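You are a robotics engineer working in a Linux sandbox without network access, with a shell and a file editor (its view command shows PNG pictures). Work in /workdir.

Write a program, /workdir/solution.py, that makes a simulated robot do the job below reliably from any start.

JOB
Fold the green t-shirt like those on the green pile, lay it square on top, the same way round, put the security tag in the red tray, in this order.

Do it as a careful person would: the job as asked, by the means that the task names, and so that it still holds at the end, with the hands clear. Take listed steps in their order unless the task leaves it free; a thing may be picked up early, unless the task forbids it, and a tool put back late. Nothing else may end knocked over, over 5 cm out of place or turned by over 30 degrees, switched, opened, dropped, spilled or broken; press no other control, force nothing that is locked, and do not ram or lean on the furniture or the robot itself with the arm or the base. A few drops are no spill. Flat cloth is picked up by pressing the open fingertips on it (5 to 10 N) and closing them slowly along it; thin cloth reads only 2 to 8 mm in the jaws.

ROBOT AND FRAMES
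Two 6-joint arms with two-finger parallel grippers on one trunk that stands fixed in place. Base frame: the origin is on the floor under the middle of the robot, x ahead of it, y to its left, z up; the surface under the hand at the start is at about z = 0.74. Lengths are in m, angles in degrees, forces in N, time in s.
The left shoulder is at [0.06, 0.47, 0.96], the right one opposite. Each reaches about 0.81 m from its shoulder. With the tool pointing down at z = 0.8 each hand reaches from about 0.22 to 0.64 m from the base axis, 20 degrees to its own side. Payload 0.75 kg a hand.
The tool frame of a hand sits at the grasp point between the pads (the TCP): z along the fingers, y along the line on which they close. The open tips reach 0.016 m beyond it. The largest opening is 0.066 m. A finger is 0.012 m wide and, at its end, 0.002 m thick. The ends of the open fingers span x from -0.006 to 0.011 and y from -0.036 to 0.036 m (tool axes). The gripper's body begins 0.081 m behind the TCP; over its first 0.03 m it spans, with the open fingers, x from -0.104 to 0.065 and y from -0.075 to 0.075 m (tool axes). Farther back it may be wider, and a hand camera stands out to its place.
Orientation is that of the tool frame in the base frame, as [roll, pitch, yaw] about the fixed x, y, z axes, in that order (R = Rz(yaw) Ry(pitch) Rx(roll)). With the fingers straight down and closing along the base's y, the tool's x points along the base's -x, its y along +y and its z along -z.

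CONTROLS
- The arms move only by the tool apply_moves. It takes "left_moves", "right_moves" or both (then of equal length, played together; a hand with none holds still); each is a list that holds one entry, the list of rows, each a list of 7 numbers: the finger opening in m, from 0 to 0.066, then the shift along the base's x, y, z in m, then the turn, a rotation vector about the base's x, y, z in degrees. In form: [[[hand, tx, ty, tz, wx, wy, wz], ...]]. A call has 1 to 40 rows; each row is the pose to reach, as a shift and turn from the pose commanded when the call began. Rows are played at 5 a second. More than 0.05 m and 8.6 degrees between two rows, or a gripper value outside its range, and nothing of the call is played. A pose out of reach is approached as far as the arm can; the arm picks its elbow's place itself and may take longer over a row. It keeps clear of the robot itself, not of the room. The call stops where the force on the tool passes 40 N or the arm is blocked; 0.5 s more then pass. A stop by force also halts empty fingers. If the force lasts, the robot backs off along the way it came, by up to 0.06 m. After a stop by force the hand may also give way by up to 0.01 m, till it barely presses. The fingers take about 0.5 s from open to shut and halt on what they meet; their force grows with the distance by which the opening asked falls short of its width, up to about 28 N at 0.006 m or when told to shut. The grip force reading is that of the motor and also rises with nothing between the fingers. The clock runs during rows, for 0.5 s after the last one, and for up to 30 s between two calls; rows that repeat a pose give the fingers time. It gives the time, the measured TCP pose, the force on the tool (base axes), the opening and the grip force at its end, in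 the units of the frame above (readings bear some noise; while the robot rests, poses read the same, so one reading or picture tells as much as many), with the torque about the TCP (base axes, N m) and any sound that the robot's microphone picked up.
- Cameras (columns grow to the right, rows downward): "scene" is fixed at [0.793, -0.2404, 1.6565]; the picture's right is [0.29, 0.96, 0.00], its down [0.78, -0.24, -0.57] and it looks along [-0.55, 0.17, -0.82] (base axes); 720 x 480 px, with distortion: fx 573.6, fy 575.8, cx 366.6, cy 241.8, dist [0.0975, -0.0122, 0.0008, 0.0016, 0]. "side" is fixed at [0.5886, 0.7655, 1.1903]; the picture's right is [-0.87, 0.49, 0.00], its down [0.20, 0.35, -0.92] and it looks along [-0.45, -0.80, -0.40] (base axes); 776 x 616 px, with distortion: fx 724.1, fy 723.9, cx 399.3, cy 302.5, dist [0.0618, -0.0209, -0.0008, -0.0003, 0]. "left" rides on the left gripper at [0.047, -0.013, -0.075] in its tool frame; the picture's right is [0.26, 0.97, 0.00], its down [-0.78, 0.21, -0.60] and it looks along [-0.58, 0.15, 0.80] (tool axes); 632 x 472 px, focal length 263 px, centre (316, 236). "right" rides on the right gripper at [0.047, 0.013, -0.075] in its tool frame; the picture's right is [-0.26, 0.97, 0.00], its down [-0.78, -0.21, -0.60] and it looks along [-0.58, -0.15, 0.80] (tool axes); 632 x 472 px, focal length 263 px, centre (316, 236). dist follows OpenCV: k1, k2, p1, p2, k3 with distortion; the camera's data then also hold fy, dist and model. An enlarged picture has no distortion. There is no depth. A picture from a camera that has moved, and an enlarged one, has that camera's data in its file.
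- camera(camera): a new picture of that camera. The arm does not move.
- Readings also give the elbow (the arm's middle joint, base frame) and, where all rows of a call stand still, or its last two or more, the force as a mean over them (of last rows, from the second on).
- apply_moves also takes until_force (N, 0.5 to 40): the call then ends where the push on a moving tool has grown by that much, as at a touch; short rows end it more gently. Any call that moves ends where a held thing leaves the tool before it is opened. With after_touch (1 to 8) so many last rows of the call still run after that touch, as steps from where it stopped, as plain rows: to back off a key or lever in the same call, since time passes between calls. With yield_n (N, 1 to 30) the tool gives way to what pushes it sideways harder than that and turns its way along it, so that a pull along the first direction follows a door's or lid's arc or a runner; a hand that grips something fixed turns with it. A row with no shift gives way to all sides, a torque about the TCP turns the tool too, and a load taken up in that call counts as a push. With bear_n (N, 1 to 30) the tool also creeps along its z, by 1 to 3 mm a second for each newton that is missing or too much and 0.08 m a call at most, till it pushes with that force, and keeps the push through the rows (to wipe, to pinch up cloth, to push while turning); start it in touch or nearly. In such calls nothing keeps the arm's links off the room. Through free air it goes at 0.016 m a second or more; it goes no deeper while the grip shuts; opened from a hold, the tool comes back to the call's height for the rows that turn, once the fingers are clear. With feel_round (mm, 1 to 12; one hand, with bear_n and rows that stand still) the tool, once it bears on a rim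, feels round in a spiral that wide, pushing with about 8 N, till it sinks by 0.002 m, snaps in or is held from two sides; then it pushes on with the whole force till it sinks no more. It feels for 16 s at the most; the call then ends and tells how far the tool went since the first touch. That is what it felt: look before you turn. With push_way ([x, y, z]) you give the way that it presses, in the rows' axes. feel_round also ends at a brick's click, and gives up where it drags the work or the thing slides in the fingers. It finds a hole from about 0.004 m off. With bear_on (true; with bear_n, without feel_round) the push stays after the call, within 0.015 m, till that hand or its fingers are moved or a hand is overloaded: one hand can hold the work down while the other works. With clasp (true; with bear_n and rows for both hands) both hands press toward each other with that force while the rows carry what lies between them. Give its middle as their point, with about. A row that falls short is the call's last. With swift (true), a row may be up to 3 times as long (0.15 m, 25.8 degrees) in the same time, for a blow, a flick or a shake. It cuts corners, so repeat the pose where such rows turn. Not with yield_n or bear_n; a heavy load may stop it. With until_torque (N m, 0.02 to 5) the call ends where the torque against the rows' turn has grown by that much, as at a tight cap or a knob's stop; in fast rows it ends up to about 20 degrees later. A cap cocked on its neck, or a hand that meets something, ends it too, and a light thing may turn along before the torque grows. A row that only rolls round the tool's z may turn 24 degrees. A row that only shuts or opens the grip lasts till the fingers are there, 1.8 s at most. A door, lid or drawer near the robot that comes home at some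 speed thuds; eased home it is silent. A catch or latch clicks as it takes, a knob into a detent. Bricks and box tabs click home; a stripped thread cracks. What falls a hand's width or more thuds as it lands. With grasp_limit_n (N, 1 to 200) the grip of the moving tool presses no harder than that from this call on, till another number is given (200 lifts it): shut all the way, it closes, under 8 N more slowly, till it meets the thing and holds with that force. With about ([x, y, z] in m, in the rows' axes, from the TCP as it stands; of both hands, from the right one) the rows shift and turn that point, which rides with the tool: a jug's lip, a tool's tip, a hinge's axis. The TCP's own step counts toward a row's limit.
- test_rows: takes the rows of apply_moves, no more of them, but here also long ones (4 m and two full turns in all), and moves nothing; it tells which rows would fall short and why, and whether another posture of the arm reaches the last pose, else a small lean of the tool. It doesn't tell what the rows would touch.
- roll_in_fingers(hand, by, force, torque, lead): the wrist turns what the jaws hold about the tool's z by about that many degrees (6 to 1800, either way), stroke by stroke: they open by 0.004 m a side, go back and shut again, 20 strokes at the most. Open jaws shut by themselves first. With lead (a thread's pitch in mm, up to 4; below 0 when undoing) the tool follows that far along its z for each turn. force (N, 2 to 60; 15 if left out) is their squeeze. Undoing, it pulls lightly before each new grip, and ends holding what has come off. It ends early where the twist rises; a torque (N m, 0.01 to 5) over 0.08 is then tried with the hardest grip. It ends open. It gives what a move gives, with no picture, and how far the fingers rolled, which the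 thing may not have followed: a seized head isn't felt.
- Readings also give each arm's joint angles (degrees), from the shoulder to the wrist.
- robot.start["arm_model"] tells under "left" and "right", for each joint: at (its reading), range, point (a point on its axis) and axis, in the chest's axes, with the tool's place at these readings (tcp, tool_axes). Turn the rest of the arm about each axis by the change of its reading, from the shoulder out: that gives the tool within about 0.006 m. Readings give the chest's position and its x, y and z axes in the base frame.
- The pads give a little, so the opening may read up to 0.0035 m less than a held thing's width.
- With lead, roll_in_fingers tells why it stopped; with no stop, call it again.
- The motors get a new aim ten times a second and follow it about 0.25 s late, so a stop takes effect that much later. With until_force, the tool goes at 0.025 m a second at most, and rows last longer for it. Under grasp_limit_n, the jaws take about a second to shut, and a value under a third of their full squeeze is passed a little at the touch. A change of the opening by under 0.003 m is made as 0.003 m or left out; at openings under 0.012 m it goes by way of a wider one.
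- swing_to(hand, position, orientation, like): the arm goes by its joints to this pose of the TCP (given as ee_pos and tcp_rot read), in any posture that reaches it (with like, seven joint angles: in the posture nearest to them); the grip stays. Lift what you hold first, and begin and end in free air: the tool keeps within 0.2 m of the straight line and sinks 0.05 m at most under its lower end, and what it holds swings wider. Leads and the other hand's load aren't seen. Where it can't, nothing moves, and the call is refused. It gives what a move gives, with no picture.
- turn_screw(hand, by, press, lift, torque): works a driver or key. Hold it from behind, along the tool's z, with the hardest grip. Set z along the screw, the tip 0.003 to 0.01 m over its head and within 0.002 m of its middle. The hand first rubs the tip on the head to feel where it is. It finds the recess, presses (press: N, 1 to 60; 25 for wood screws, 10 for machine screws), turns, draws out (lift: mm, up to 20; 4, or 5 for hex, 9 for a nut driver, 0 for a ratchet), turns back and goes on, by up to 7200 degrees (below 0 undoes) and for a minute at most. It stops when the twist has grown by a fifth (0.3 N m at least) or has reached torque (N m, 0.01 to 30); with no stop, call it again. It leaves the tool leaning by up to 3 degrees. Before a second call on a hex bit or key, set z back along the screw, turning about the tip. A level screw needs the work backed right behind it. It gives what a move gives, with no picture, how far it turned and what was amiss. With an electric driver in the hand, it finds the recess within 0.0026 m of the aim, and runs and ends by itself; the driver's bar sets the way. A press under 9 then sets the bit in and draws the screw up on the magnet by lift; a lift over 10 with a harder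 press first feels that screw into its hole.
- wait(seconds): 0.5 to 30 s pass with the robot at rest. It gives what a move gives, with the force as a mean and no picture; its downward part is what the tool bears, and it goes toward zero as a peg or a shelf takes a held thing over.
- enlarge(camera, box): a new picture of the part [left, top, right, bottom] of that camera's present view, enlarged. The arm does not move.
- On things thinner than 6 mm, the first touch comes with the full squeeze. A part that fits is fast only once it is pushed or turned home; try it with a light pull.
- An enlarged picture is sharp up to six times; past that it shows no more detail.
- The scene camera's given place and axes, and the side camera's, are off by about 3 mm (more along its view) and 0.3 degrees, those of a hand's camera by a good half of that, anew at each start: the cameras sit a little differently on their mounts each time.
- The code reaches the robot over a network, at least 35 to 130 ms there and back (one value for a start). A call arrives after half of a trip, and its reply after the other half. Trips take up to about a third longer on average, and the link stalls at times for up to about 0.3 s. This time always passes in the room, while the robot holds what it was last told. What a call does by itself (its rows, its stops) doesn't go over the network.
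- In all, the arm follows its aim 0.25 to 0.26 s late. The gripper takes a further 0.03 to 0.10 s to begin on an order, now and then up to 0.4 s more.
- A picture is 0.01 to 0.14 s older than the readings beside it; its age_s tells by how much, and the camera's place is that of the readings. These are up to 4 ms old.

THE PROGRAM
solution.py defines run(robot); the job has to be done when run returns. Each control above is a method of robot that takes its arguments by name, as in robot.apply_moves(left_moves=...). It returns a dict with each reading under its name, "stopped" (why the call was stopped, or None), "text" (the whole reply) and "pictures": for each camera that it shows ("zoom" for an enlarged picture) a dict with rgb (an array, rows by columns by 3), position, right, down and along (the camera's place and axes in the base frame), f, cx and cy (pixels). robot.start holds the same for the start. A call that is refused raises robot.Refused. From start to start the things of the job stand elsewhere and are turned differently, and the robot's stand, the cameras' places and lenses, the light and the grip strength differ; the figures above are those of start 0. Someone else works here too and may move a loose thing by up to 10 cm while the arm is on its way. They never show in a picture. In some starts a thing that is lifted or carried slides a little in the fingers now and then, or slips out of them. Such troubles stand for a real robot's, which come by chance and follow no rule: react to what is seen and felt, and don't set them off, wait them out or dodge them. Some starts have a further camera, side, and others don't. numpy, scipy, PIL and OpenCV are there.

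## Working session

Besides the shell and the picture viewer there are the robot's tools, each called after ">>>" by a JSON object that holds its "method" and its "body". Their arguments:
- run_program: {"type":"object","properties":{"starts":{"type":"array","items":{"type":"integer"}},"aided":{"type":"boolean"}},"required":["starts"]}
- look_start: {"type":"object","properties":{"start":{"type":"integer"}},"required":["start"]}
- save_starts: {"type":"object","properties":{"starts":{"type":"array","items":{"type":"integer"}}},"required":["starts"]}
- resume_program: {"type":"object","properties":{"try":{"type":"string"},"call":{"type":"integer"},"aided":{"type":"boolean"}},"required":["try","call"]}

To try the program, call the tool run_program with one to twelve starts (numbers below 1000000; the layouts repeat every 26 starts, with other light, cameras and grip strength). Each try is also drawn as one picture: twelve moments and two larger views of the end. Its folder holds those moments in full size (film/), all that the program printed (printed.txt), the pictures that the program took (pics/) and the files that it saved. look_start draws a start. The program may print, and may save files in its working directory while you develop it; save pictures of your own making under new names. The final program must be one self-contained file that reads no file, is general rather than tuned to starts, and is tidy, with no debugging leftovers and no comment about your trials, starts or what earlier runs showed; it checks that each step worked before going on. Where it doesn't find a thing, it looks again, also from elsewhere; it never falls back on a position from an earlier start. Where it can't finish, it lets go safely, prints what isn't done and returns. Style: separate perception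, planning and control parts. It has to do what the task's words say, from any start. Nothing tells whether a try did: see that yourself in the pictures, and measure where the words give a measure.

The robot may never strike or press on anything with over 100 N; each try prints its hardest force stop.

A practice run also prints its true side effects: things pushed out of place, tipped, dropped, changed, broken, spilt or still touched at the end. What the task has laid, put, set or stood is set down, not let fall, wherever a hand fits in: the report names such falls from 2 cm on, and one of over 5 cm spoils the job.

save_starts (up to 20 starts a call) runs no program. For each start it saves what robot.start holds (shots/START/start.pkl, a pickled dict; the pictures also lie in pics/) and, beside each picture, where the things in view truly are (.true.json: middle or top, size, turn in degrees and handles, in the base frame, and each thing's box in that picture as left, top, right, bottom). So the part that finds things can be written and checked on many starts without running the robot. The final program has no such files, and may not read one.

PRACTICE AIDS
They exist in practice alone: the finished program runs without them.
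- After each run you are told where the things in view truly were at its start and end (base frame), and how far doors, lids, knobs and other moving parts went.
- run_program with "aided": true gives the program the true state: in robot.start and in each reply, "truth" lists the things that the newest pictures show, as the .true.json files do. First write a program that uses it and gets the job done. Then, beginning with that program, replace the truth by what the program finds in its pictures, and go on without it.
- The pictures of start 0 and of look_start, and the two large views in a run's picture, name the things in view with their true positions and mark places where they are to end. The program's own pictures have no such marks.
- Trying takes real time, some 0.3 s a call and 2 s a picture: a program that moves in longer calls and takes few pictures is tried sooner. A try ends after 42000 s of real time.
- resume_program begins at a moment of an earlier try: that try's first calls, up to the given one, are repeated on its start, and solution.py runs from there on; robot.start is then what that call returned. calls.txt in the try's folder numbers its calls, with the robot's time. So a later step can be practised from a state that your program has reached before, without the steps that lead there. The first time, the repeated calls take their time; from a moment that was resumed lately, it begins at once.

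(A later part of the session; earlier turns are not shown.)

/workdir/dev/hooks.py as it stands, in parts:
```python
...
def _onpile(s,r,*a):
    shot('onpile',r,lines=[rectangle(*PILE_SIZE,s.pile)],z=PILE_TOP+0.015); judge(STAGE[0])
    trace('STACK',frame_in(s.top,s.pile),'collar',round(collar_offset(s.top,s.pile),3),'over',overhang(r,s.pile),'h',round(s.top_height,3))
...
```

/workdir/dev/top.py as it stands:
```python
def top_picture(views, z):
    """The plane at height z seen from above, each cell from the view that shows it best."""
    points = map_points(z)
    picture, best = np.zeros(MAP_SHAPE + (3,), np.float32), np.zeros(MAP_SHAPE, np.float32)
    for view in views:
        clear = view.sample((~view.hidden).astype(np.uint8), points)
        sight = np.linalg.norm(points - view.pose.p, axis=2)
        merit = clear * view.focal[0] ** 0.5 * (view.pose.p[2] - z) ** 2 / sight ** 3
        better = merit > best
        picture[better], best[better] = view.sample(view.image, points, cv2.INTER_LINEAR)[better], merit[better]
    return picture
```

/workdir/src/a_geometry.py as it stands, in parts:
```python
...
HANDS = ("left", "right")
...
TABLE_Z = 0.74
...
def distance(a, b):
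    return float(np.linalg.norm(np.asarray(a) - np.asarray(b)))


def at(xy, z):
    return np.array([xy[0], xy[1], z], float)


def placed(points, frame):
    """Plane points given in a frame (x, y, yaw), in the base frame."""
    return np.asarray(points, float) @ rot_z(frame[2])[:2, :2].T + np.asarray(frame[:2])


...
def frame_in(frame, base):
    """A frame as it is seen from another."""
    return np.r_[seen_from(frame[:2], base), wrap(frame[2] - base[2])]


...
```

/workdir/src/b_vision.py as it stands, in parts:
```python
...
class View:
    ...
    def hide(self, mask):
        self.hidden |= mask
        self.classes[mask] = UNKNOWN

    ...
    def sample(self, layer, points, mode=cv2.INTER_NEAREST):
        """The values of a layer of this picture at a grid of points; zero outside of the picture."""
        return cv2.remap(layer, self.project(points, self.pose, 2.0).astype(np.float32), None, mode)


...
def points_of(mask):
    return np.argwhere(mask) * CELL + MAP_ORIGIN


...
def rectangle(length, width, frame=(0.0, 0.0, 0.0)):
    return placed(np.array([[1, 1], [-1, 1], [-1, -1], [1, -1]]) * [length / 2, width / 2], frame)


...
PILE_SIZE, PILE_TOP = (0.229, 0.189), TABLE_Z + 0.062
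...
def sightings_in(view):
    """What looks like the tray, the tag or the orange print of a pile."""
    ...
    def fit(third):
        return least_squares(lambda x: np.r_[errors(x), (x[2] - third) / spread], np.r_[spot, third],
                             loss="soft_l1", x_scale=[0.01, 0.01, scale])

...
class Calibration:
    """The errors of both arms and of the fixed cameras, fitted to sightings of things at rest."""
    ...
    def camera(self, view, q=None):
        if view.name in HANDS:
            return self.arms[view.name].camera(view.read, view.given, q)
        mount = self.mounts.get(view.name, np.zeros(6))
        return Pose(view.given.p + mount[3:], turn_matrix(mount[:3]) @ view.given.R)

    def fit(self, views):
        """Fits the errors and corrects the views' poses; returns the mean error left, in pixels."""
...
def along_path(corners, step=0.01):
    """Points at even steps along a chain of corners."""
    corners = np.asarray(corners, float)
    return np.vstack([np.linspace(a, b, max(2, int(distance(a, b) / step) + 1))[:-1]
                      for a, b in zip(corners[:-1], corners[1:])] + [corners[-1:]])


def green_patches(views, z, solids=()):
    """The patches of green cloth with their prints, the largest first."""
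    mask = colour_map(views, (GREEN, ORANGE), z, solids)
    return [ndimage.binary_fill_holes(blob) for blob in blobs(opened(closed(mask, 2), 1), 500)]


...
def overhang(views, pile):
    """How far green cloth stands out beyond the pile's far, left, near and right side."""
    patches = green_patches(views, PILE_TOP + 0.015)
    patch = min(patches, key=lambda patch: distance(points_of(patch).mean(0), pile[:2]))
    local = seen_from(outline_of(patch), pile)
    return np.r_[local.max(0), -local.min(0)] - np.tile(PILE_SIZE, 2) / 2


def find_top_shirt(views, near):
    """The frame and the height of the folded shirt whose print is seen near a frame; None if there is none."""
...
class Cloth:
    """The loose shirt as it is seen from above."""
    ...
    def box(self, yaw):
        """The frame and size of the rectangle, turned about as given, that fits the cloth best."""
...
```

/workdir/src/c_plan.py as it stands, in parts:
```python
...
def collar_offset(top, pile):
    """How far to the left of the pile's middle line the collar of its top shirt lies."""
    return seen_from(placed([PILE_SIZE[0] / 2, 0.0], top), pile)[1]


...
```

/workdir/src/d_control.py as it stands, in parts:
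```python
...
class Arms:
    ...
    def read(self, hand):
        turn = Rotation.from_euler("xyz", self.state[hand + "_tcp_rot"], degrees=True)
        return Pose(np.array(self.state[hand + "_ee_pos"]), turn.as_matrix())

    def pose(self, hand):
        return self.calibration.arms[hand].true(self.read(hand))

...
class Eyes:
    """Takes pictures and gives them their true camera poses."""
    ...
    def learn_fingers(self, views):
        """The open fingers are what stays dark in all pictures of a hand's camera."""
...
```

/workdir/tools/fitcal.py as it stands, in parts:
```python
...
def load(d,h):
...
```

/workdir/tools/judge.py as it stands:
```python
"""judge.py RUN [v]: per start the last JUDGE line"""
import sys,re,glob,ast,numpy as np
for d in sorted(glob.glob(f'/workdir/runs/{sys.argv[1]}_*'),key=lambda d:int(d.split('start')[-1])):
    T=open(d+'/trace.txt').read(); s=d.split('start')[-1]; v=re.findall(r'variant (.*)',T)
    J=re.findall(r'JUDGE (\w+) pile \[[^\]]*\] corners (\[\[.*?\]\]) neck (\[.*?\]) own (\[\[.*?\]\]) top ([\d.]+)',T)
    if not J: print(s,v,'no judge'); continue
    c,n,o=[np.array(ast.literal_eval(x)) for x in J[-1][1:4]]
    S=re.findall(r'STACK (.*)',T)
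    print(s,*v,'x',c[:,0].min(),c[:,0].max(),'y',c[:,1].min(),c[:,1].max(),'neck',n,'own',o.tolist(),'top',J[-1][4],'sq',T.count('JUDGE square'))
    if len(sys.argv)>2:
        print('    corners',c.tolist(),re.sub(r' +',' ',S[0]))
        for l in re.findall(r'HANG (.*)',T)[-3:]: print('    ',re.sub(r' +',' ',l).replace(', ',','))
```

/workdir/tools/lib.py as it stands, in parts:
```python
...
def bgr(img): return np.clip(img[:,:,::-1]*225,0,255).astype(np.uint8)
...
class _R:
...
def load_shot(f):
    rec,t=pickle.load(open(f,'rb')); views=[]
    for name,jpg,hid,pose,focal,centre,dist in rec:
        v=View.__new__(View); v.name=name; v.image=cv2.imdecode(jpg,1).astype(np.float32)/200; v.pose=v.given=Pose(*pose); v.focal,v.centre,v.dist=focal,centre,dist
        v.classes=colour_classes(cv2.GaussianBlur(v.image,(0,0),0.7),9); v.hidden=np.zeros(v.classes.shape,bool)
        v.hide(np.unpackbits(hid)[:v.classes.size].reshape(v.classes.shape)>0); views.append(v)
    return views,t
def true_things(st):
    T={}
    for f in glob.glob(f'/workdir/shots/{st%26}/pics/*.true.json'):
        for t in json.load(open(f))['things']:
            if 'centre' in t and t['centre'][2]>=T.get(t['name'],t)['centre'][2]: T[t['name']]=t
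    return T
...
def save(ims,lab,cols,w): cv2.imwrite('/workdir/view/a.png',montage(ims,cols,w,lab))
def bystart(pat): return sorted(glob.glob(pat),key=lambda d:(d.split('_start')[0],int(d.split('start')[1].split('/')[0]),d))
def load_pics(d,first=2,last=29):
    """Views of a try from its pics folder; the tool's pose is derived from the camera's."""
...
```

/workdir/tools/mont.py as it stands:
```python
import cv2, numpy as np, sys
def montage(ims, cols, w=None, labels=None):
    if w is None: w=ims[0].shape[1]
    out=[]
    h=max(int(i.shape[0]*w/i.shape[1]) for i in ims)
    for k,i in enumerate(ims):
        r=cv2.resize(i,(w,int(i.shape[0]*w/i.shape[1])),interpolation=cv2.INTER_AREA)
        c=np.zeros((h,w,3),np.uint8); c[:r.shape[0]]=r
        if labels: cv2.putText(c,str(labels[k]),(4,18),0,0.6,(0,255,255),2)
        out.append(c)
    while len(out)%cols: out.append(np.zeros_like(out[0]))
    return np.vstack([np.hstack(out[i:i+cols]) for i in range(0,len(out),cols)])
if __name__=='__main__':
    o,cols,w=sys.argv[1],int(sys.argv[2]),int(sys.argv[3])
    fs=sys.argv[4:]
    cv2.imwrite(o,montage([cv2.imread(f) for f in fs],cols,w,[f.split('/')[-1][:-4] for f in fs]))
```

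```bash
cd /workdir && sed -n 295,345p runs/043_start349/calls.txt | cut -c1-110; ls runs/043_start349/pics/*.png | tail -32 | xargs -n1 basename | tr '\n' ' '; awk '/^def overhead_poses/,/^$/' src/c_plan.py; awk '/^class Eyes/,/^class Hands/' src/d_control.py | head -50
```

```text
295 478.1 s apply_moves
296 479.1 s apply_moves
297 482.4 s apply_moves
298 483.3 s apply_moves
299 484.3 s apply_moves
300 486.1 s apply_moves
301 487.2 s apply_moves
302 488.2 s apply_moves
303 489.7 s apply_moves
304 492.1 s apply_moves
305 495.7 s apply_moves
306 495.8 s camera
307 499.2 s apply_moves
308 499.2 s camera
309 502.8 s apply_moves
310 502.8 s camera
311 506.2 s apply_moves
312 506.3 s camera
313 509.0 s apply_moves
314 509.0 s camera
315 512.4 s apply_moves
316 512.5 s camera
317 515.5 s apply_moves
318 515.5 s camera
319 517.2 s apply_moves
320 518.2 s apply_moves
321 519.1 s apply_moves
322 519.2 s camera
323 520.4 s apply_moves
324 521.4 s apply_moves
325 523.5 s apply_moves
326 524.7 s apply_moves
327 525.7 s apply_moves
328 530.2 s apply_moves
329 531.2 s apply_moves
330 532.2 s apply_moves
331 533.8 s apply_moves
332 535.3 s apply_moves
333 538.5 s apply_moves
334 538.5 s camera
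335 542.0 s apply_moves
336 542.0 s camera
337 546.8 s apply_moves
338 546.8 s camera
339 546.9 s camera
340 548.7 s apply_moves
341 548.7 s camera
342 548.8 s camera
343 552.6 s apply_moves
344 552.7 s camera
345 554.4 s apply_moves
277_right.png 294_right.png 296_right.png 298_right.png 300_right.png 308_right.png 310_right.png 318_right.png 320_right.png 328_right.png 330_right.png 332_left.png 346_left.png 348_left.png 350_left.png 352_left.png 354_right.png 357_right.png 359_right.png 363_right.png 375_left.png 378_left.png 380_left.png 381_right.png 383_left.png 384_right.png 386_left.png 390_left.png 404_left.png 406_left.png 408_left.png 410_left.png def overhead_poses(pile, along):
    """Two poses of the right hand whose camera looks down across the pile, as steeply as the reach allows."""
    points = [at(placed([along, aside], pile), 1.11) for aside in (0.04, -0.08)]
    target = at(placed([along, 0.0], pile), PILE_TOP)
    for radius in np.arange(0.54, 0.37, -0.02):
        shift = min((drawn_in("right", point, radius) - point for point in points), key=lambda shift: shift[0])
        poses = [looking(point + shift, target, pile[2] + 15.0, 4.0) for point in points]
        if min(leeway("right", pose) for pose in poses) > 4.0:
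            break
    return poses

class Eyes:
    """Takes pictures and gives them their true camera poses."""

    def __init__(self, robot, arms, calibration):
        self.robot, self.arms, self.calibration = robot, arms, calibration
        self.fixed = [name for name in ("scene", "side") if name in robot.start["pictures"]]
        self.fingers = {}

    def view(self, name):
        picture = self.robot.camera(camera=name)["pictures"][name]
        view = View(name, picture, self.arms.read(name) if name in HANDS else None)
        view.pose = self.calibration.camera(view)
        if name in self.fingers:
            view.hide(self.fingers[name])
        return view

    def learn_fingers(self, views):
        """The open fingers are what stays dark in all pictures of a hand's camera."""
        for hand in HANDS:
            own = [view for view in views if view.name == hand]
            dark = np.max([view.image.max(2) for view in own], axis=0) < 0.45
            self.fingers[hand] = grown(opened(dark, 2), 4)
            for view in own:
                view.hide(self.fingers[hand])


def to(pose, grip=None, speed=0.24):
    return Step(pose.p, pose.R, grip, speed)


class Hands:
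```

```bash
cd /workdir && cat > tools/measure.py <<'E'
"""measure.py RUN [w]: unaided tries: the pile before and the stack after the lay, calibrated, with the pile's outline"""
import sys; exec(open('/workdir/tools/lib.py').read())
from multiprocessing import Pool
w=int(sys.argv[2]) if len(sys.argv)>2 else 300
def one(d):
    sv=load_pics(d,2,34); cal=Calibration(); eyes=Eyes(_R({'pictures':{}}),None,cal); eyes.learn_fingers(sv); err=cal.fit(sv)
    ns=[int(f.split('/')[-1][:3]) for f in sorted(glob.glob(d+'/pics/*_right.png'))]
    def get(n):
        v=[v for v in load_pics(d,n,n) if v.name=='right'][0]; v.pose=cal.camera(v); v.hide(eyes.fingers['right']); return v
    def over(n):
        j=json.load(open(d+f'/pics/{n:03d}_right.json'))
        return j['position'][2]>1.1 and not glob.glob(d+f'/pics/{n-1:03d}_left.png')
    pairs=[]
    for a,b in zip(ns,ns[1:]):
        if b-a<=3 and a>34 and over(a) and over(b) and not (pairs and pairs[-1][1][1].n==a):
            V=[get(a),get(b)]; S=[s for s in sightings_in(V[0]) if s.kind=='green print' and distance(s.spot,V[0].pose.p[:2])<0.3]
            if not S: continue
            yaw=np.degrees(np.arctan2(-V[0].read.R[1,0],-V[0].read.R[0,0]))-15
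            f=find_top_shirt(V,np.r_[S[0].spot[:2],yaw])
            if f is not None: pairs.append((f,V))
    k=next(i for i,p in enumerate(pairs) if p[0][1]>PILE_TOP+0.008 and i)
    pile=pairs[k-1][0][0]; 
    last=k
    while last+3<len(pairs) and pairs[last+3][1][0].n-pairs[last+2][1][1].n<=3 and distance(pairs[last+2][0][0][:2],pairs[last+3][0][0][:2])<0.006 and distance(pairs[last+2][0][0][:2],pile[:2])<0.03 and pairs[last+2][1][0].n-pairs[last+1][1][1].n>3: last+=2
    V=pairs[last][1]+pairs[last+1][1]; top,h=pairs[last][0]
    oh0=overhang(pairs[k-1][1],pile); oh=overhang(V,pile)
    out=[]
    for views,z in ((pairs[k-1][1],PILE_TOP),(V,PILE_TOP+0.02)):
        g=(np.indices((w,w)).transpose(1,2,0)-w/2)*-0.34/w; P=np.dstack([placed(g,pile),np.full((w,w),z)])
        v=max(views,key=lambda v:v.sample((~v.hidden).astype(np.uint8),P).mean()**3*((v.pose.p[2]-z)/np.linalg.norm(v.pose.p-at(pile,z)))**6)
        im=bgr(v.sample(v.image,P,cv2.INTER_LINEAR)).copy(); q=lambda p:tuple(int(round(x)) for x in (w/2-np.array(p)[::-1]*w/0.34))
        cv2.polylines(im,[np.array([q(p) for p in rectangle(*PILE_SIZE)])],True,(0,0,255),1)
        for m in (0.05,-0.05):
            for p in along_path(np.vstack([rectangle(PILE_SIZE[0]+m,PILE_SIZE[1]+m)]*2)[:5],0.008): cv2.circle(im,q(p),0,(255,0,0),-1)
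        out.append(im)
    s=d.split('start')[-1]
    return s,out,f"{s} cal {err:.2f} pics {pairs[k-1][1][0].n} {V[0].n} squared {(last-k)//2} top in pile {np.round(frame_in(top,pile)*[1000,1000,1])} collar {collar_offset(top,pile)*1000:.0f} height {1000*(h-pairs[k-1][0][1]):.0f} overhang far/left/near/right {np.round(oh*1000)} (bare pile {np.round(oh0*1000)})"
ds=sum([bystart(f'/workdir/runs/{r}'+('' if 'start' in r else '_*')) for r in sys.argv[1].split(',')],[])
with Pool(4) as p: R=p.map(one,ds)
for r in R: print(r[2])
both=len(sys.argv)>3
ims=[im for r in R for im in (r[1] if both else r[1][1:])]
save(ims,[r[0] for r in R for _ in range(1+both)],min(len(ims),1800//w),w)
E
time python3 tools/measure.py 043 440
```

```text
336 cal 0.33 pics 246 269 squared 0 top in pile [28.  7.  0.] collar 7 height 35 overhang far/left/near/right [ -6.  -1.  -6. -80.] (bare pile [-22.  -6.  -5.   3.])
337 cal 0.38 pics 253 275 squared 0 top in pile [19.  0. -3.] collar -5 height 33 overhang far/left/near/right [-6.  7. 11. 12.] (bare pile [-23.  -9.  -4. -12.])
338 cal 0.38 pics 252 275 squared 0 top in pile [28. 20.  0.] collar 20 height 30 overhang far/left/near/right [2. 7. 7. 2.] (bare pile [-21.  -6.  -5.   2.])
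339 cal 0.41 pics 275 297 squared 0 top in pile [29.  1. -4.] collar -6 height 35 overhang far/left/near/right [-4.  3.  7. 14.] (bare pile [-21.  -9.  -4. -11.])
340 cal 0.43 pics 280 317 squared 0 top in pile [13. -4. -5.] collar -14 height 29 overhang far/left/near/right [-39.   5.  19.   8.] (bare pile [-19.  -7.  -3. -11.])
341 cal 0.36 pics 268 305 squared 0 top in pile [21. -3. -1.] collar -4 height 28 overhang far/left/near/right [  1.   9.  13. -38.] (bare pile [-20.  -4.  -4.   2.])
342 cal 0.33 pics 256 278 squared 0 top in pile [24. 20. -3.] collar 14 height 34 overhang far/left/near/right [-3. 10. 18.  6.] (bare pile [-22.  -6.  -5.   3.])
343 cal 0.33 pics 274 295 squared 0 top in pile [30. -4. -3.] collar -10 height 31 overhang far/left/near/right [-64.  -3.  -1. -16.] (bare pile [-20.  -7.  -4. -10.])
344 cal 0.47 pics 251 273 squared 0 top in pile [21. 14.  2.] collar 19 height 27 overhang far/left/near/right [  4.  16. -84.   4.] (bare pile [-21.  -5.  -5.   1.])
346 cal 0.51 pics 257 279 squared 0 top in pile [29. 14. -5.] collar 5 height 37 overhang far/left/near/right [  1.  36. -62.  -3.] (bare pile [-21.  -6.  -3. -12.])
349 cal 0.34 pics 257 294 squared 0 top in pile [24. 18. -8.] collar 3 height 40 overhang far/left/near/right [-7.  8. 23.  9.] (bare pile [-22.  -8.  -5.   0.])
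350 cal 0.30 pics 276 298 squared 0 top in pile [22.  3. -4.] collar -5 height 31 overhang far/left/near/right [-3.  5. -1.  1.] (bare pile [-23.  -6.  -5.   1.])
real	0m41.947s
user	1m21.354s
sys	0m1.103s
```

View /workdir/view/a.png

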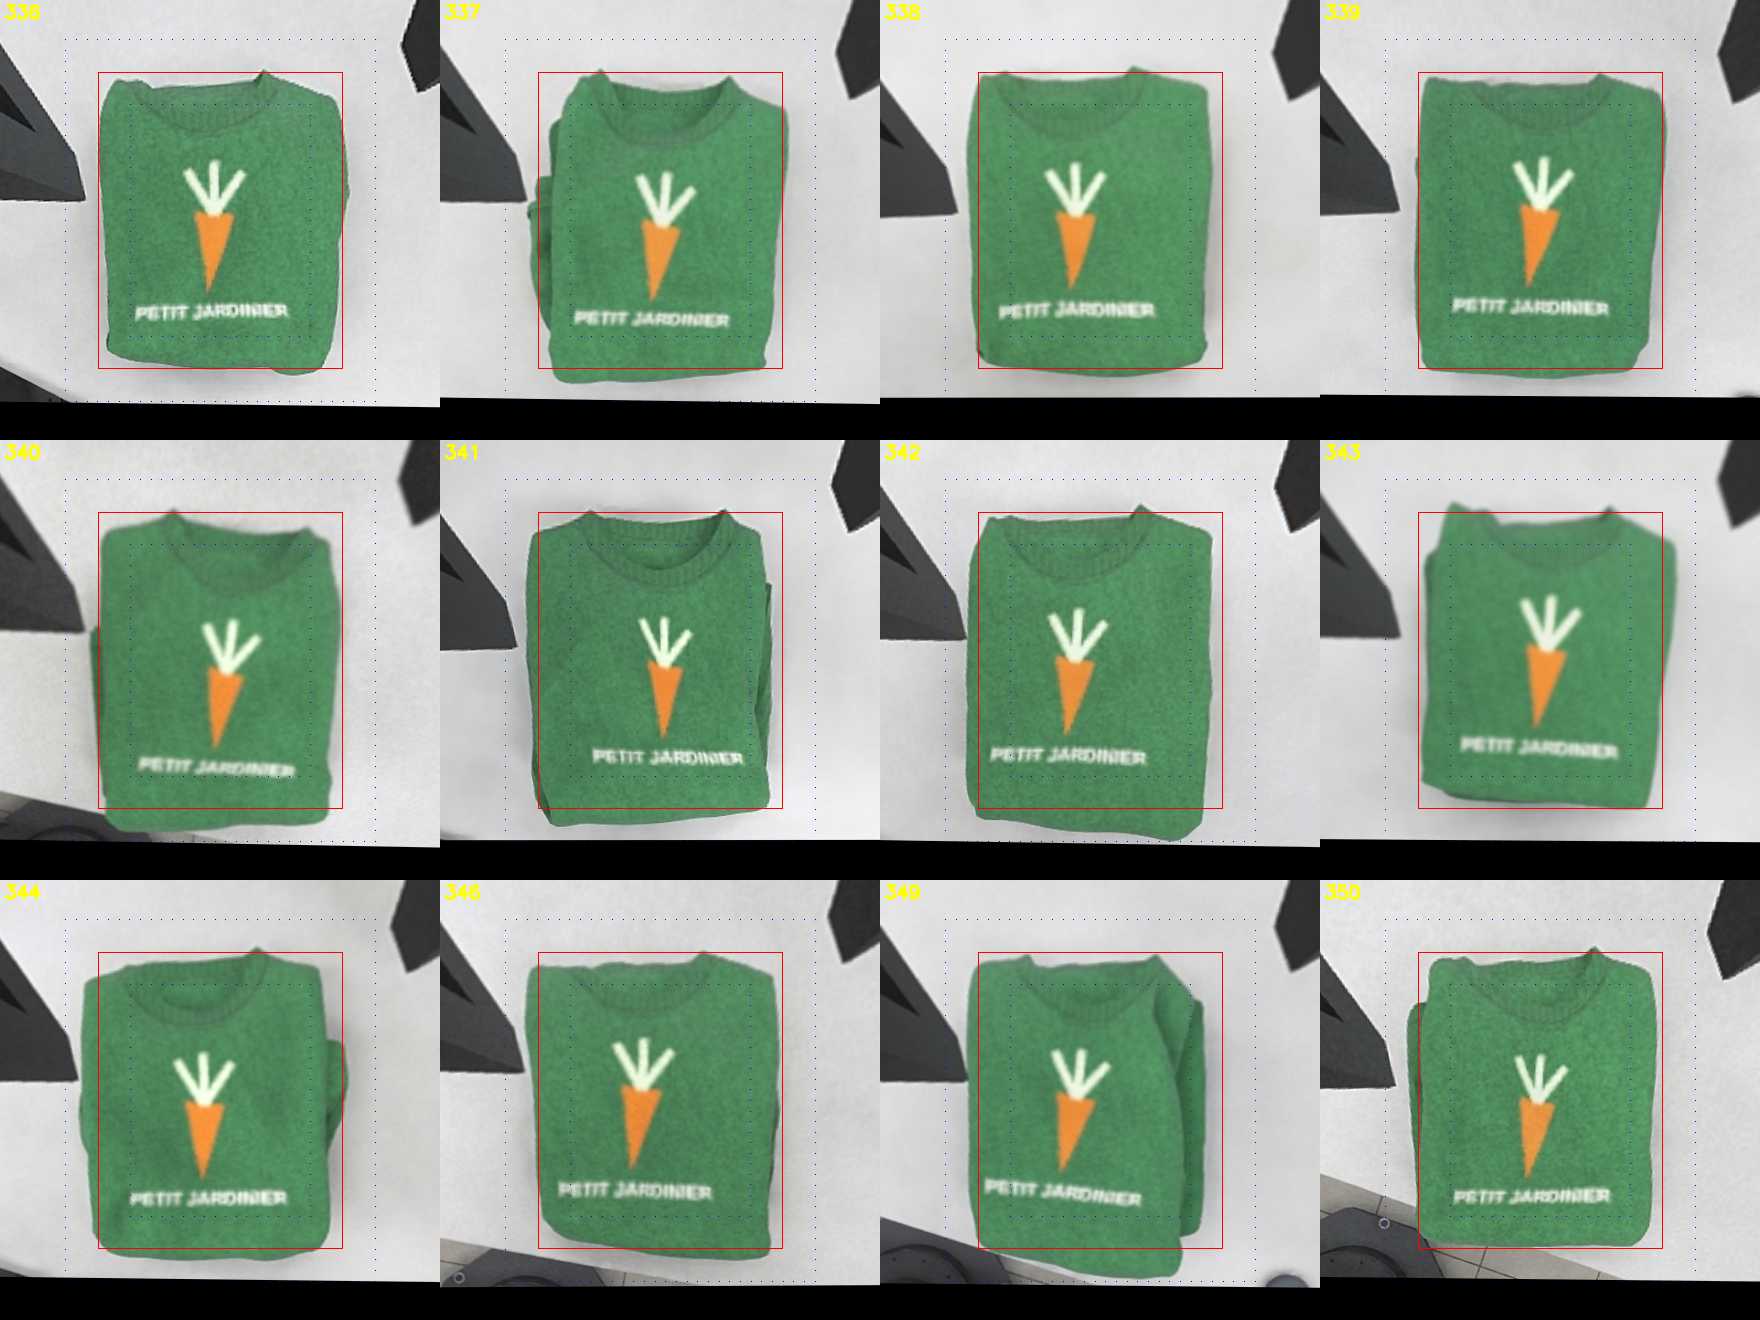

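```bash
cd /workdir && python3 tools/measure.py 043_start336,043_start340,043_start342,043_start349 440 both >/dev/null; ls runs | sed 's/_start.*//' | uniq -c | tail -8; for r in 037 038 039 041 042; do echo $r; python3 tools/judge.py $r 2>/dev/null | cut -c1-150; done; grep -n "PRINT_BACK\b.*=\|^PILE_SIZE\|^PILE_TOP\|^STACK_TOP" src/*.py
```

```text
      1 036
      1 037
      1 038
      1 039
     12 040
      1 041
      1 042
     12 043
037
313 x -125 97 y -105 110 neck [109   2] own [[44, 83], [8, -46], [43, 16], [27, 40]] top 0.844 sq 0
038
324 x -126 108 y -109 82 neck [105 -23] own [[44, 60], [34, -66], [16, 29], [39, 41]] top 0.838 sq 0
039
313 x -121 114 y -108 104 neck [120 -13] own [[74, 70], [23, -73], [69, 0], [53, 47]] top 0.836 sq 0
041
312 x -120 116 y -99 83 neck [95  8] own [[42, 49], [39, -51], [3, 1], [17, 41]] top 0.845 sq 1
042
312 x -122 110 y -103 78 neck [95 16] own [[42, 48], [42, -52], [2, -4], [14, 34]] top 0.847 sq 1
src/b_vision.py:183:PILE_SIZE, PILE_TOP = (0.229, 0.189), TABLE_Z + 0.062
src/b_vision.py:184:STACK_TOP = PILE_TOP + 0.032        # with the folded shirt on it
src/b_vision.py:185:PRINT_BACK = 0.045          # the orange print lies this far behind the middle of a folded shirt
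```

View /workdir/view/a.png

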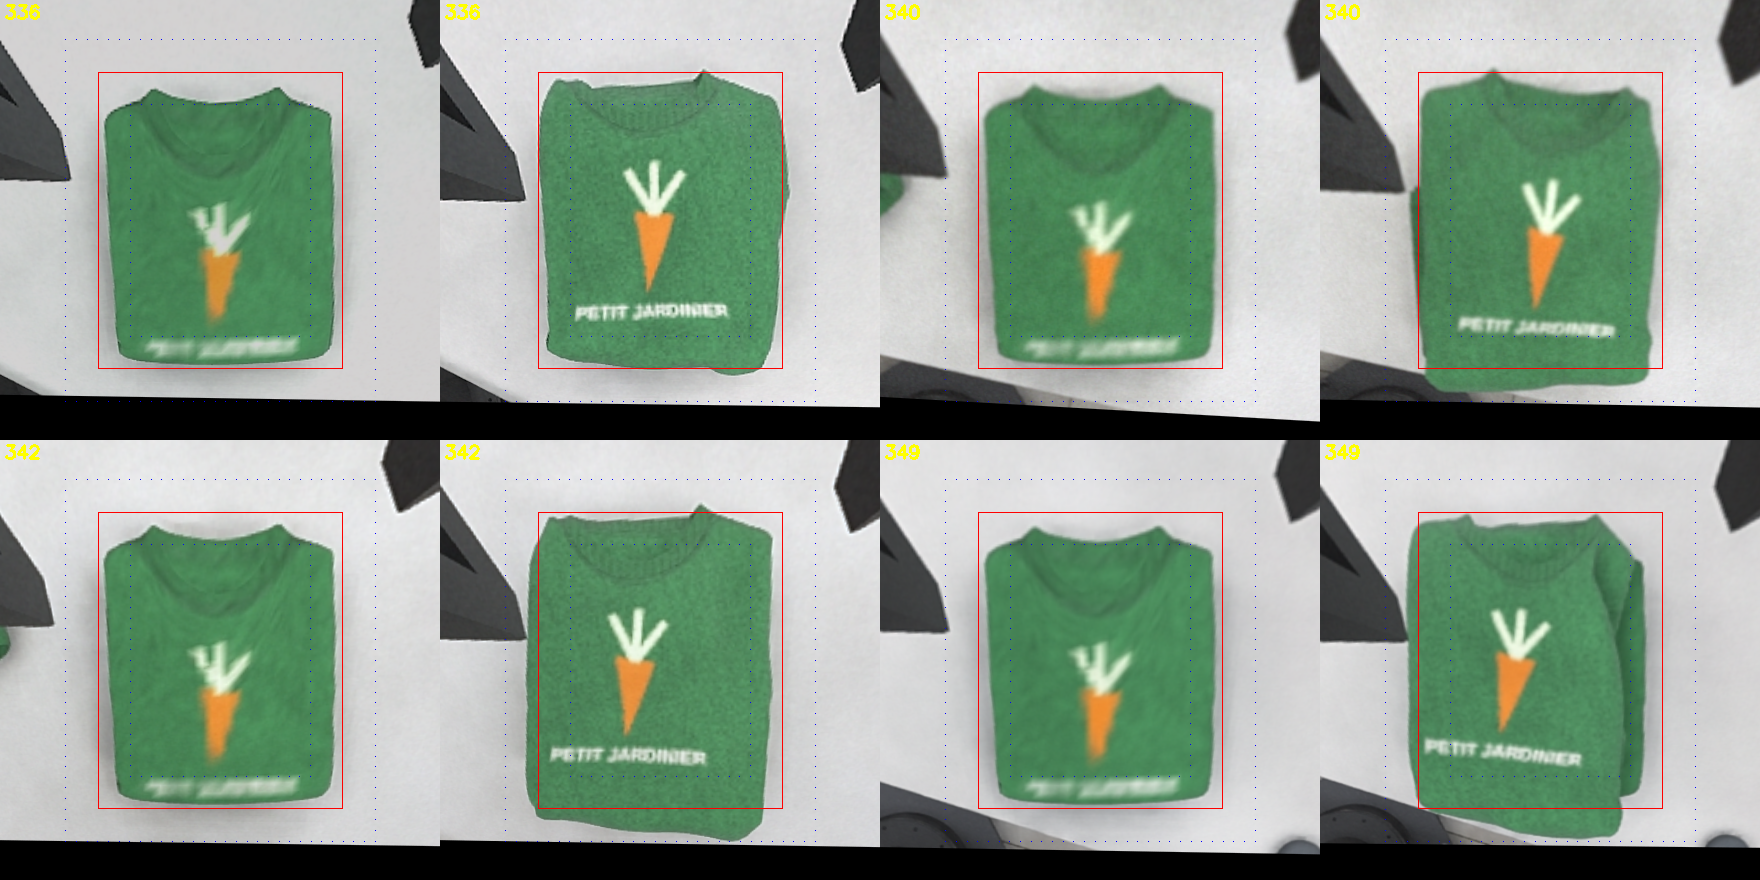

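```bash
cd /workdir && python3 - <<'E'
exec(open('/workdir/tools/lib.py').read())
T=true_things(0)
for k,t in T.items():
    if 'green' in k or 'shirt' in k: print(k,t)
for r in ('039_start313','042_start312'):
    f=sorted(glob.glob(f'/workdir/runs/{r}/m*_onpile.pkl'))
    if f: print(load_shot(f[-1])[1])
print({tuple(t['size']) for s in range(20) for k,t in true_things(s).items() if 'pile' in k and 'green' in k})
E
grep -n "JUDGE" -B8 -A3 dev/hooks.py | cut -c1-220; sed -n '/^def end_pinches/,$p' src/c_plan.py; grep -n "^End\|^HEM =\|^HEM,\|^SHOULDERS\|^CREASE" -A1 src/c_plan.py
```

```text
green t-shirt {'name': 'green t-shirt', 'centre': [0.485, 0.009, 0.768], 'corners': [[0.387, -0.078, 0.744], [0.546, -0.094, 0.757], [0.556, 0.107, 0.755], [0.453, 0.103, 0.783]], 'top_z': 0.819, 'own_corners': [[0.538, -0.048, 0.742], [0.448, -0.013, 0.741], [0.547, 0.069, 0.741], [0.531, 0.026, 0.777]], 'lies_open': 0.22, 'neck': [0.521, 0.035, 0.769], 'box': [127, 114, 307, 273]}
folded green t-shirt {'name': 'folded green t-shirt', 'centre': [0.516, -0.397, 0.792], 'size': [0.189, 0.229, 0.021], 'yaw': -78.0, 'tilt': 0, 'foot_top_z': [0.782, 0.802]}
{'name': 'green t-shirt', 'centre': [0.409, -0.167, 0.815], 'corners': [[0.3, -0.087, 0.816], [0.314, -0.27, 0.825], [0.534, -0.253, 0.791], [0.506, -0.043, 0.791]], 'top_z': 0.836, 'own_corners': [[0.474, -0.084, 0.812], [0.454, -0.235, 0.813], [0.484, -0.154, 0.804], [0.458, -0.111, 0.811]], 'lies_open': 0.33, 'neck': [0.536, -0.156, 0.795]}
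{'name': 'green t-shirt', 'centre': [0.389, -0.219, 0.817], 'corners': [[0.283, -0.166, 0.838], [0.312, -0.318, 0.831], [0.515, -0.294, 0.807], [0.502, -0.122, 0.804]], 'top_z': 0.847, 'own_corners': [[0.441, -0.157, 0.815], [0.465, -0.254, 0.809], [0.415, -0.217, 0.82], [0.417, -0.178, 0.807]], 'lies_open': 0.28, 'neck': [0.5, -0.176, 0.804]}
set()
27-_wrap(Job,'look_at_pile',after=lambda s,r: (trace('pile',s.pile,round(s.top_height,3)),truths('  true')))
28-LASTV=[None]
29-_wrap(Job,'views_of',after=lambda s,r,*a:LASTV.__setitem__(0,r))
30-def judge(tag):
31-    if not SPY.truth: return
32-    t=SPY.shirt(); p=[x for x in SPY.truth if x['name']=='folded green t-shirt' and 'centre' in x and x['centre'][2]>0.785]
33-    if p:
34-        f=np.r_[p[0]['centre'][:2],p[0]['yaw']+90]; r=lambda q:np.round(1000*seen_from(np.array(q)[...,:2],f)).astype(int).tolist()
35:        trace('JUDGE',tag,'pile',f,'corners',r(t['corners']),'neck',r(t['neck']),'own',r(t['own_corners']),'top',t['top_z'],'open',t['lies_open'])
36-def _onpile(s,r,*a):
37-    shot('onpile',r,lines=[rectangle(*PILE_SIZE,s.pile)],z=PILE_TOP+0.015); judge(STAGE[0])
38-    trace('STACK',frame_in(s.top,s.pile),'collar',round(collar_offset(s.top,s.pile),3),'over',overhang(r,s.pile),'h',round(s.top_height,3))
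def end_pinches(cloth, frame, end, nearest=NEAREST_X):
    """Pinches of both hands at the corners of an End; None if there are none."""
    spots = {hand: placed(spot, frame) for hand, spot in end_spots(cloth, frame, end).items()}
    return pinch_pair({hand: np.maximum(spot, [nearest, -1.0]) for hand, spot in spots.items()}, frame[2])


def fold_path(pinch, start):
    """The Holds by which a hand takes what it has pinched at a point over to its goal."""
    rise = max(0.4 * distance(start, pinch.goal), 0.025)
    return [Hold(point, pinch.yaw, pinch.lean) for point in arc(start, pinch.goal, rise)]


def half_fold(cloth, frame, pinches):
    """The Holds by which both hands take the hem that they pinch over to the shoulders."""
    hems, shoulders = end_spots(cloth, frame, HEM), end_spots(cloth, frame, SHOULDERS)
    held = {pinch.hand: seen_from(pinch.spot[:2], frame) for pinch in pinches}
    loose_end = np.mean([held[hand][0] - hems[hand][0] for hand in HANDS])
    middle = (shoulders["left"] + shoulders["right"]) / 2 - [loose_end, 0.0]
    half = (held["left"][1] - held["right"][1]) / 2
    back = np.clip(placed(middle, frame)[0] - 0.645, 0.0, 0.1)
    paths = {}
    for hand in HANDS:
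        start = at(np.maximum(placed(held[hand] - [back, 0.0], frame), [NEAREST_X + 0.004, -1.0]), TABLE_Z + 0.015)
        goal = at(placed(middle + [-back, SIDE[hand] * half], frame), TABLE_Z + 0.025)
        paths[hand] = [leaning_apart(hand, point, frame[2], -12.0 if point[0] < NEAREST_X + 0.05 else 0.0)
                       for point in [start] + arc(start, goal, 0.15, 8)]
    return paths


class Transfer:
    """The Holds by which both hands lift a package by its crease and draw it onto the pile from beyond."""

    def __init__(self, package, size, pinches):
        left, right = (seen_from(pinch.spot[:2], package) for pinch in pinches)
        (self.u, self.v), (self.skew, self.half) = (left + right) / 2, (left - right) / 2
        self.package, self.length = package, size[0] / 2 + self.u
        self.high = PILE_TOP + self.length + 0.025

    def holds(self, stages):
        """A stage gives a frame, the hands' place along it, their height, and how far the held end is turned over."""
        def hold(hand, frame, u, z, over):
            along, above = SIDE[hand] * self.skew * direction(over)
            spot = placed([u + along, self.v + SIDE[hand] * self.half], frame)
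            return leaning_apart(hand, at(spot, z + above), frame[2])

        return {hand: [hold(hand, *stage) for stage in stages] for hand in HANDS}

    def lift(self, pile):
        back = self.u - 0.3 * self.length
        between = np.r_[placed([back, 0.0], self.package) + placed([FOOT, 0.0], pile), self.package[2] + pile[2]] / 2
        rising = [(self.package, self.u - part * self.length, TABLE_Z + rise * self.length, over)
                  for part, rise, over in ((0.02, 0.2, 30), (0.15, 0.65, 70), (0.4, 1.0, 90))]
        hanging = [(frame, u, self.high, 90) for frame, u in ((self.package, back), (between, 0.0), (pile, FOOT))]
        return self.holds(rising + hanging)

    def lay(self, pile):
        touch, end = PILE_TOP + self.length - 0.02, 0.026 - self.length / 2
        return self.holds([(pile, *stage) for stage in (
            (0.14, touch, 90), (0.105, touch - 0.03, 95), (0.04, touch - 0.04, 110), (-0.03, PILE_TOP + 0.105, 125),
            (end + 0.012, PILE_TOP + 0.04, 160), (end, PILE_TOP + 0.012, 180))])


def crease_pats(pile):
    """The Holds in which both hands press on the crease of the shirt on the pile."""
    spots = {hand: placed([0.023 - PILE_SIZE[0] / 2, 0.06 * SIDE[hand]], pile) for hand in HANDS}
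    return {hand: leaning_apart(hand, at(spot, PILE_TOP + 0.01), pile[2]) for hand, spot in spots.items()}


def collar_offset(top, pile):
    """How far to the left of the pile's middle line the collar of its top shirt lies."""
    return seen_from(placed([PILE_SIZE[0] / 2, 0.0], top), pile)[1]


def collar_slide(top, pile):
    """Start, end, height and turn of the slide on the top shirt's chest that brings its collar to the middle."""
    spot, offset = placed([0.03, 0.0], top), collar_offset(top, pile)
    return spot, spot - 0.75 * offset * across(direction(pile[2])), STACK_TOP - 0.01, -400.0 * offset
367:End = namedtuple("End", "way depth inset")
368:HEM, SHOULDERS, CREASE = End(-1, 0.018, 0.014), End(1, 0.056, 0.046), End(1, 0.06, 0.01)
369-
```

```bash
cd /workdir && sed -n '/^End = /,/^def end_pinches/p' src/c_plan.py; sed -n '/^def leaning_apart/,/^def hem/p' src/c_plan.py | head -40; sed -n '/    def hover/,/    def slide/p' src/d_control.py; cat > tools/packs.py <<'E'
"""packs.py RUN [w]: unaided tries: the package after the half fold and before the lift, calibrated"""
import sys; exec(open('/workdir/tools/lib.py').read())
from multiprocessing import Pool
w=int(sys.argv[2]) if len(sys.argv)>2 else 300
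def one(d):
    sv=load_pics(d,2,34); cal=Calibration(); eyes=Eyes(_R({'pictures':{}}),None,cal); eyes.learn_fingers(sv); cal.fit(sv); got=[]
    for f in sorted(glob.glob(d+'/pics/*_left.json'))[::-1]:
        j=json.load(open(f)); n=int(f.split('/')[-1][:3])
        if n>40 and j['position'][2]>1.12 and glob.glob(d+f'/pics/{n+1:03d}_right.png') and (glob.glob(d+f'/pics/{n+4:03d}_right.png') or glob.glob(d+f'/pics/{n+5:03d}_right.png')):
            V=[v for v in load_pics(d,n,n+5) if v.name in HANDS and v.pose.p[2]>1.08]
            for v in V: v.pose=cal.camera(v); v.hide(eyes.fingers[v.name])
            ps=[p for p in green_patches(V,TABLE_Z+0.008) if points_of(p)[:,1].mean()>-0.08 and points_of(p)[:,0].mean()<0.8]
            if not ps: continue
            c=Cloth(ps[0],False)
            if c.area>0.06: break
            if c.area>0.03: got.append((c,V))
    out=[];txt=d.split('start')[-1]
    for c,V in (got[-1],got[0]):
        fr,size=c.box(0.0); txt+=f'  [{V[0].n}] {np.round(size*1000)}'; z=TABLE_Z+0.012
        g=(np.indices((w,w)).transpose(1,2,0)-w/2)*-0.3/w; P=np.dstack([placed(g,fr),np.full((w,w),z)])
        v=max(V,key=lambda v:v.sample((~v.hidden).astype(np.uint8),P).mean()**3*((v.pose.p[2]-z)/np.linalg.norm(v.pose.p-at(fr,z)))**4)
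        im=bgr(v.sample(v.image,P,cv2.INTER_LINEAR)); m=np.median(im[w//3:2*w//3,w//3:2*w//3],axis=(0,1)); out.append(np.clip((im-m)*3+m,0,255).astype(np.uint8))
    return d.split('start')[-1],out,txt
ds=sum([bystart(f'/workdir/runs/{r}'+('' if 'start' in r else '_*')) for r in sys.argv[1].split(',')],[])
with Pool(4) as p: R=p.map(one,ds)
for r in R: print(r[2])
save([im for r in R for im in r[1]],[r[0] for r in R for _ in range(2)],1800//w,w)
E
python3 tools/packs.py 043 300
```

```text
End = namedtuple("End", "way depth inset")
HEM, SHOULDERS, CREASE = End(-1, 0.018, 0.014), End(1, 0.056, 0.046), End(1, 0.06, 0.01)


def farthest_for_both(y, span, z):
    """The largest x at which both hands reach their ends of a span."""
    return next((x for x in np.arange(0.74, 0.4, -0.01)
                 if all(reaches(hand, np.array([x, y + SIDE[hand] * span / 2, z])) for hand in HANDS)), 0.4)


def tip_pinch(cloth, hand, tip):
    return pinch_at(hand, tip + 0.012 * cloth.inward(tip))


def hem_pinches(cloth, hem):
    """Pinches at both corners of the spread shirt's hem."""
    corners = {hand: cloth.corner(np.r_[placed([0.0, SIDE[hand] * HEM_WIDTH / 2], hem), hem[2]],
                                  np.array([-1.0, SIDE[hand]])) for hand in HANDS}
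    return pinch_pair({hand: placed([0.01, -0.02 * SIDE[hand]], (*corners[hand], hem[2])) for hand in HANDS}, hem[2])


def hem_to_lift(cloth):
    """The frame of the hem, if it lies straight and toward the robot, or to one side where both hands reach it."""
    hems = [hem for misfit, hem in cloth.hems() if misfit < HEM_MISFIT]
    facing = [hem for hem in hems if abs(wrap(hem[2])) < 40.0]
    aside = [hem for hem in hems
             if not facing and cloth.area > 0.09 and abs(wrap(hem[2])) < 110.0 and hem_pinches(cloth, hem)]
    return next(iter(facing + aside), None)


def end_spots(cloth, frame, end):
    """Spots in a frame, just inside both corners of an End."""
    way, depth, inset = end
    u = cloth.edge(frame, (seen_from(cloth.centre, frame)[0], 0.0), (way, 0.0))[0] - depth * way
    sides = {hand: cloth.edge(frame, (u, 0.0), (0.0, SIDE[hand]))[1] for hand in HANDS}
    margin = np.interp(sides["left"] - sides["right"], (0.115, 0.141, 0.175, 0.193), (0.004, 0.017, 0.017, 0.024))
    starts = {hand: (u - 0.04 * way, sides[hand] - margin * SIDE[hand]) for hand in HANDS}
    return {hand: cloth.edge(frame, starts[hand], (way, 0.0)) - [inset * way, 0.0] for hand in HANDS}


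def corner_spot(cloth, frame, side, near_edge):
    """The spot in a frame just inside the hem's corner on one side, or as near to it as can be pinched."""
    def side_spot(u):
        return cloth.edge(frame, (u, 0.0), (0.0, side)) - [0.0, 0.011 * side]

    hem = cloth.edge(frame, side_spot(-0.33) - [0.0, 0.015 * side], (-1.0, 0.0))
    return side_spot(hem[0] + max(0.02, max(near_edge + 0.018, NEAREST_X) - placed(hem, frame)[0]))


def corner_fold(cloth, frame, side, near_edge):
    """A list with the Pinch and goal that fold in the hem's corner on one side; empty if it does not stand out."""
    u, v = corner_spot(cloth, frame, side, near_edge)
    if u > -0.35 or side * v < FOLD or side * (v - cloth.edge(frame, (u, 0.0), (0.0, -side))[1]) < HEM_FOLDED:
        return []
    return [taken_to(pinch_at(HANDS[::side][0], placed([u, v], frame), [frame[2]], 40.0),
                     placed([u + 0.005, side * min(HEM_FOLDED - side * v, 0.04)], frame), 0.018)]


def side_fold(cloth, frame, side, near_edge, part):
    """The same for what stands out on a Part of one side."""
    local = seen_from(cloth.outline, frame)
    within = (part.low < local[:, 0]) & (cloth.outline[:, 0] > near_edge + 0.018)
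    out = np.where(within, side * local[:, 1] - FOLD, -1.0)
    if out.max() < 0.017:
        return []
    merit = out - part.weight * np.abs(local[:, 0] - part.best)
    options = []
    for index in [i for i in np.argsort(-merit) if out[i] > 0.4 * out.max()][:240:4]:
        spot = cloth.outline[index] + 0.011 * cloth.inward(cloth.outline[index])
        u, v = seen_from(spot, frame)
        for back, hand in product((0.0, 0.015, 0.03, 0.045), HANDS):
            goal = np.maximum(placed([u + part.ahead - back, side * (2 * FOLD + 0.005) - v], frame), [NEAREST_X, -1.0])
            pinch = reaches(hand, at(goal, TABLE_Z + 0.03)) and pinch_at(hand, spot, (frame[2], frame[2] + 180.0), 60.0)
            if pinch:
                cost = 0.008 * pinch.cost + 0.15 * max(0.0, reach(hand, goal) - 0.62) + 0.4 * back
                options.append((cost - merit[index], taken_to(pinch, goal, 0.03 if side < 0 else 0.018)))
        if len(options) > 12:
            break
    return [min(options, key=lambda option: option[0])[1]] if options else []


def sleeve_tuck(frame, side, extent):
    """The same for the end of a sleeve that lay turned under, stood out only so far, and now points outward."""
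    end = min(2 * FOLD + HALF_SHIRT[:, 1].max() - 2 * extent, FOLD)
    if end < FOLD - 0.048 or extent < HEM_WIDTH / 2 - 0.02:
        return []
    pinch = pinch_at(HANDS[::side][0], placed([-0.105, side * max(end - 0.016, 0.046)], frame), [frame[2]], 60.0)
    return [taken_to(pinch, placed([-0.11, side * 0.023], frame), 0.03)] if pinch else []


def taken_to(pinch, goal, height):
    return pinch and pinch._replace(goal=at(goal, TABLE_Z + height))


def end_pinches(cloth, frame, end, nearest=NEAREST_X):
def leaning_apart(hand, tip, axis, ahead=0.0):
    """The Hold at a point that closes along an axis, its fingers pointing toward the other hand and ahead."""
    for inward in (30.0, 25.0, 20.0, 15.0):
        lean = np.array([ahead, -SIDE[hand] * inward])
        hold = Hold(tip, axis - 90.0 * SIDE[hand], float(np.linalg.norm(lean)), axis + bearing(lean))
        if leeway(hand, carrying(hand, *hold)) > 1.0:
            break
    return hold


def pressing(start, end, z, turn=0.0):
    """The nearer hand and its poses, fingertips level, that go from one point to another as they turn."""
    _, hand, outward = min(max((reach(hand, point), hand, heading(hand, point)) for point in (start, end))
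                           for hand in HANDS)
    poses = []
    for part in np.linspace(0.0, 1.0, 5):
        options = [tip_pose(at(start + (end - start) * part, z), tool(outward + (part - 0.5) * turn, lean))
                   for lean in np.arange(0.0, 45.1, 5.0)]
        options = [pose for pose in options
                   if min(leeway(hand, pose), leeway(hand, Pose(pose.p + 0.03 * UP, pose.R))) > 2.0]
        if not options:
            raise Trouble("a thing to be slid is out of reach")
        poses.append(options[0])
    return hand, poses


def shoving(frame, point, normal):
    """The right hand's pose, low at a point of a frame, that faces along a normal; None if it does not fit."""
    for lean in (15.0, 10.0, 5.0, 0.0):
        pose = tip_pose(at(placed(point, frame), TABLE_Z + 0.013), tool(frame[2] + normal, lean))
        if leeway("right", pose) > 2.0 and (GRIPPER_BODY @ pose.R[0]).min() + pose.p[0] > STAND_X:
            return pose
    return None


def pile_push(pile, goal, tag):
    """The frame nearest to a goal that a push on a side takes the pile to, and the hand's poses; None if none helps.

    The pile follows the two fingertips as long as the force that its motion asks for passes between them.
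    Errors count more where they cannot be undone: the hand reaches neither the far side of the pile,
    def hover(self, pinches, opening):
        """Brings hands over their spots while an idle hand gets out of the way; returns what they see."""
        poses = self.idle()
        for pinch in pinches:
            above = pinch.spot + 0.06 * UP - 0.04 * tool(pinch.yaw, pinch.lean)[:, 2]
            poses[pinch.hand] = carrying(pinch.hand, above, pinch.yaw, pinch.lean)
            self.yaw[pinch.hand] = pinch.yaw
        self.travel(poses, {hand: opening if hand in [p.hand for p in pinches] else OPEN for hand in poses})
        return [self.eyes.view(pinch.hand) for pinch in pinches]

    def pinch(self, pinches, opening):
        """Presses the open fingertips on cloth and closes them slowly along it; lets go again unless all hold."""
        def descent(height, speed):
            return {p.hand: [to(tip_pose(p.spot + height * UP, tool(p.yaw, p.lean)), None, speed)] for p in pinches}

        hands = {p.hand for p in pinches}
        self.must(descent(0.035, 0.17))
        self.settle(sorted(hands), 0.012)
        self.must(descent(0.004, 0.08))
        closing = [Step(grip=part * opening) for part in (1, 1, 0.75, 0.5, 0.25, 0, 0)]
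        stopped = self.arms.move({p.hand: closing for p in pinches}, bear_n=6, push_way=[0, 0, -1])
        self.holding |= hands
        if not stopped and min(self.arms.width(hand) for hand in hands) > 0.001:
            return True
        self.release(opening=opening, hands=hands)
        return False

    def check_hold(self):
        for hand in self.holding:
            if self.arms.width(hand) < 0.001:
                raise Trouble(f"the {hand} hand holds no cloth")

    def carry(self, paths, speed=0.24, **options):
        """Moves holding hands through lists of Holds, or of points for their fingertips."""
        steps = {hand: [] for hand in paths}
        for hand, path in paths.items():
            for hold in path:
                hold = hold if isinstance(hold, Hold) else Hold(hold)
                self.yaw[hand] = self.yaw[hand] if hold.yaw is None else hold.yaw
                pose = carrying(hand, np.asarray(hold.tip, float), self.yaw[hand], *hold[2:])
                steps[hand].append(to(pose, None, speed))
        self.must(steps, **options)
        self.check_hold()

    def release(self, away=(0.0, 0.0), opening=0.026, hands=None):
        """Opens holding hands and draws them off the cloth."""
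        hands = hands or self.holding
        self.holding = self.holding - hands
        self.must({hand: [Step(grip=opening), Step(), Step(self.arms.goal(hand).p + at(away, 0.012), speed=0.1),
                          to(raised(hand, self.arms.goal(hand), 0.1, away))] for hand in hands})

    def let_go(self):
        """After trouble: lowers over the table what the hands may still hold, opens them and lifts them clear."""
        tips = {hand: self.arms.tip(hand) for hand in self.holding if self.arms.width(hand) > 0.001}
        lowered = {hand: [to(carrying(hand, at(np.maximum(tip[:2], [0.42, -1.0]), STACK_TOP), self.yaw[hand]))]
                   for hand, tip in tips.items() if tip[2] > STACK_TOP + 0.02}
        if lowered:
            self.arms.move(lowered)
        self.holding = set()
        clear = {hand: raised(hand, self.arms.goal(hand), 0.05) for hand in HANDS}
        self.arms.move({hand: [Step(grip=0.056), Step(), to(clear[hand])] for hand in HANDS}, grasp_limit_n=200)

    def slide(self, start, end, z, turn=0.0):
336  [204] [212. 188.]  [226] [221. 184.]
337  [219] [209. 181.]  [242] [215. 176.]
338  [220] [216. 178.]  [242] [217. 181.]
339  [241] [211. 186.]  [264] [220. 181.]
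340  [237] [216. 188.]  [296] [224. 186.]
341  [235] [211. 186.]  [284] [218. 184.]
342  [223] [224. 185.]  [245] [225. 187.]
343  [241] [216. 190.]  [263] [222. 183.]
344  [217] [215. 185.]  [240] [220. 176.]
346  [214] [216. 190.]  [246] [223. 189.]
349  [213] [226. 174.]  [273] [230. 176.]
350  [233] [211. 192.]  [266] [218. 181.]
```

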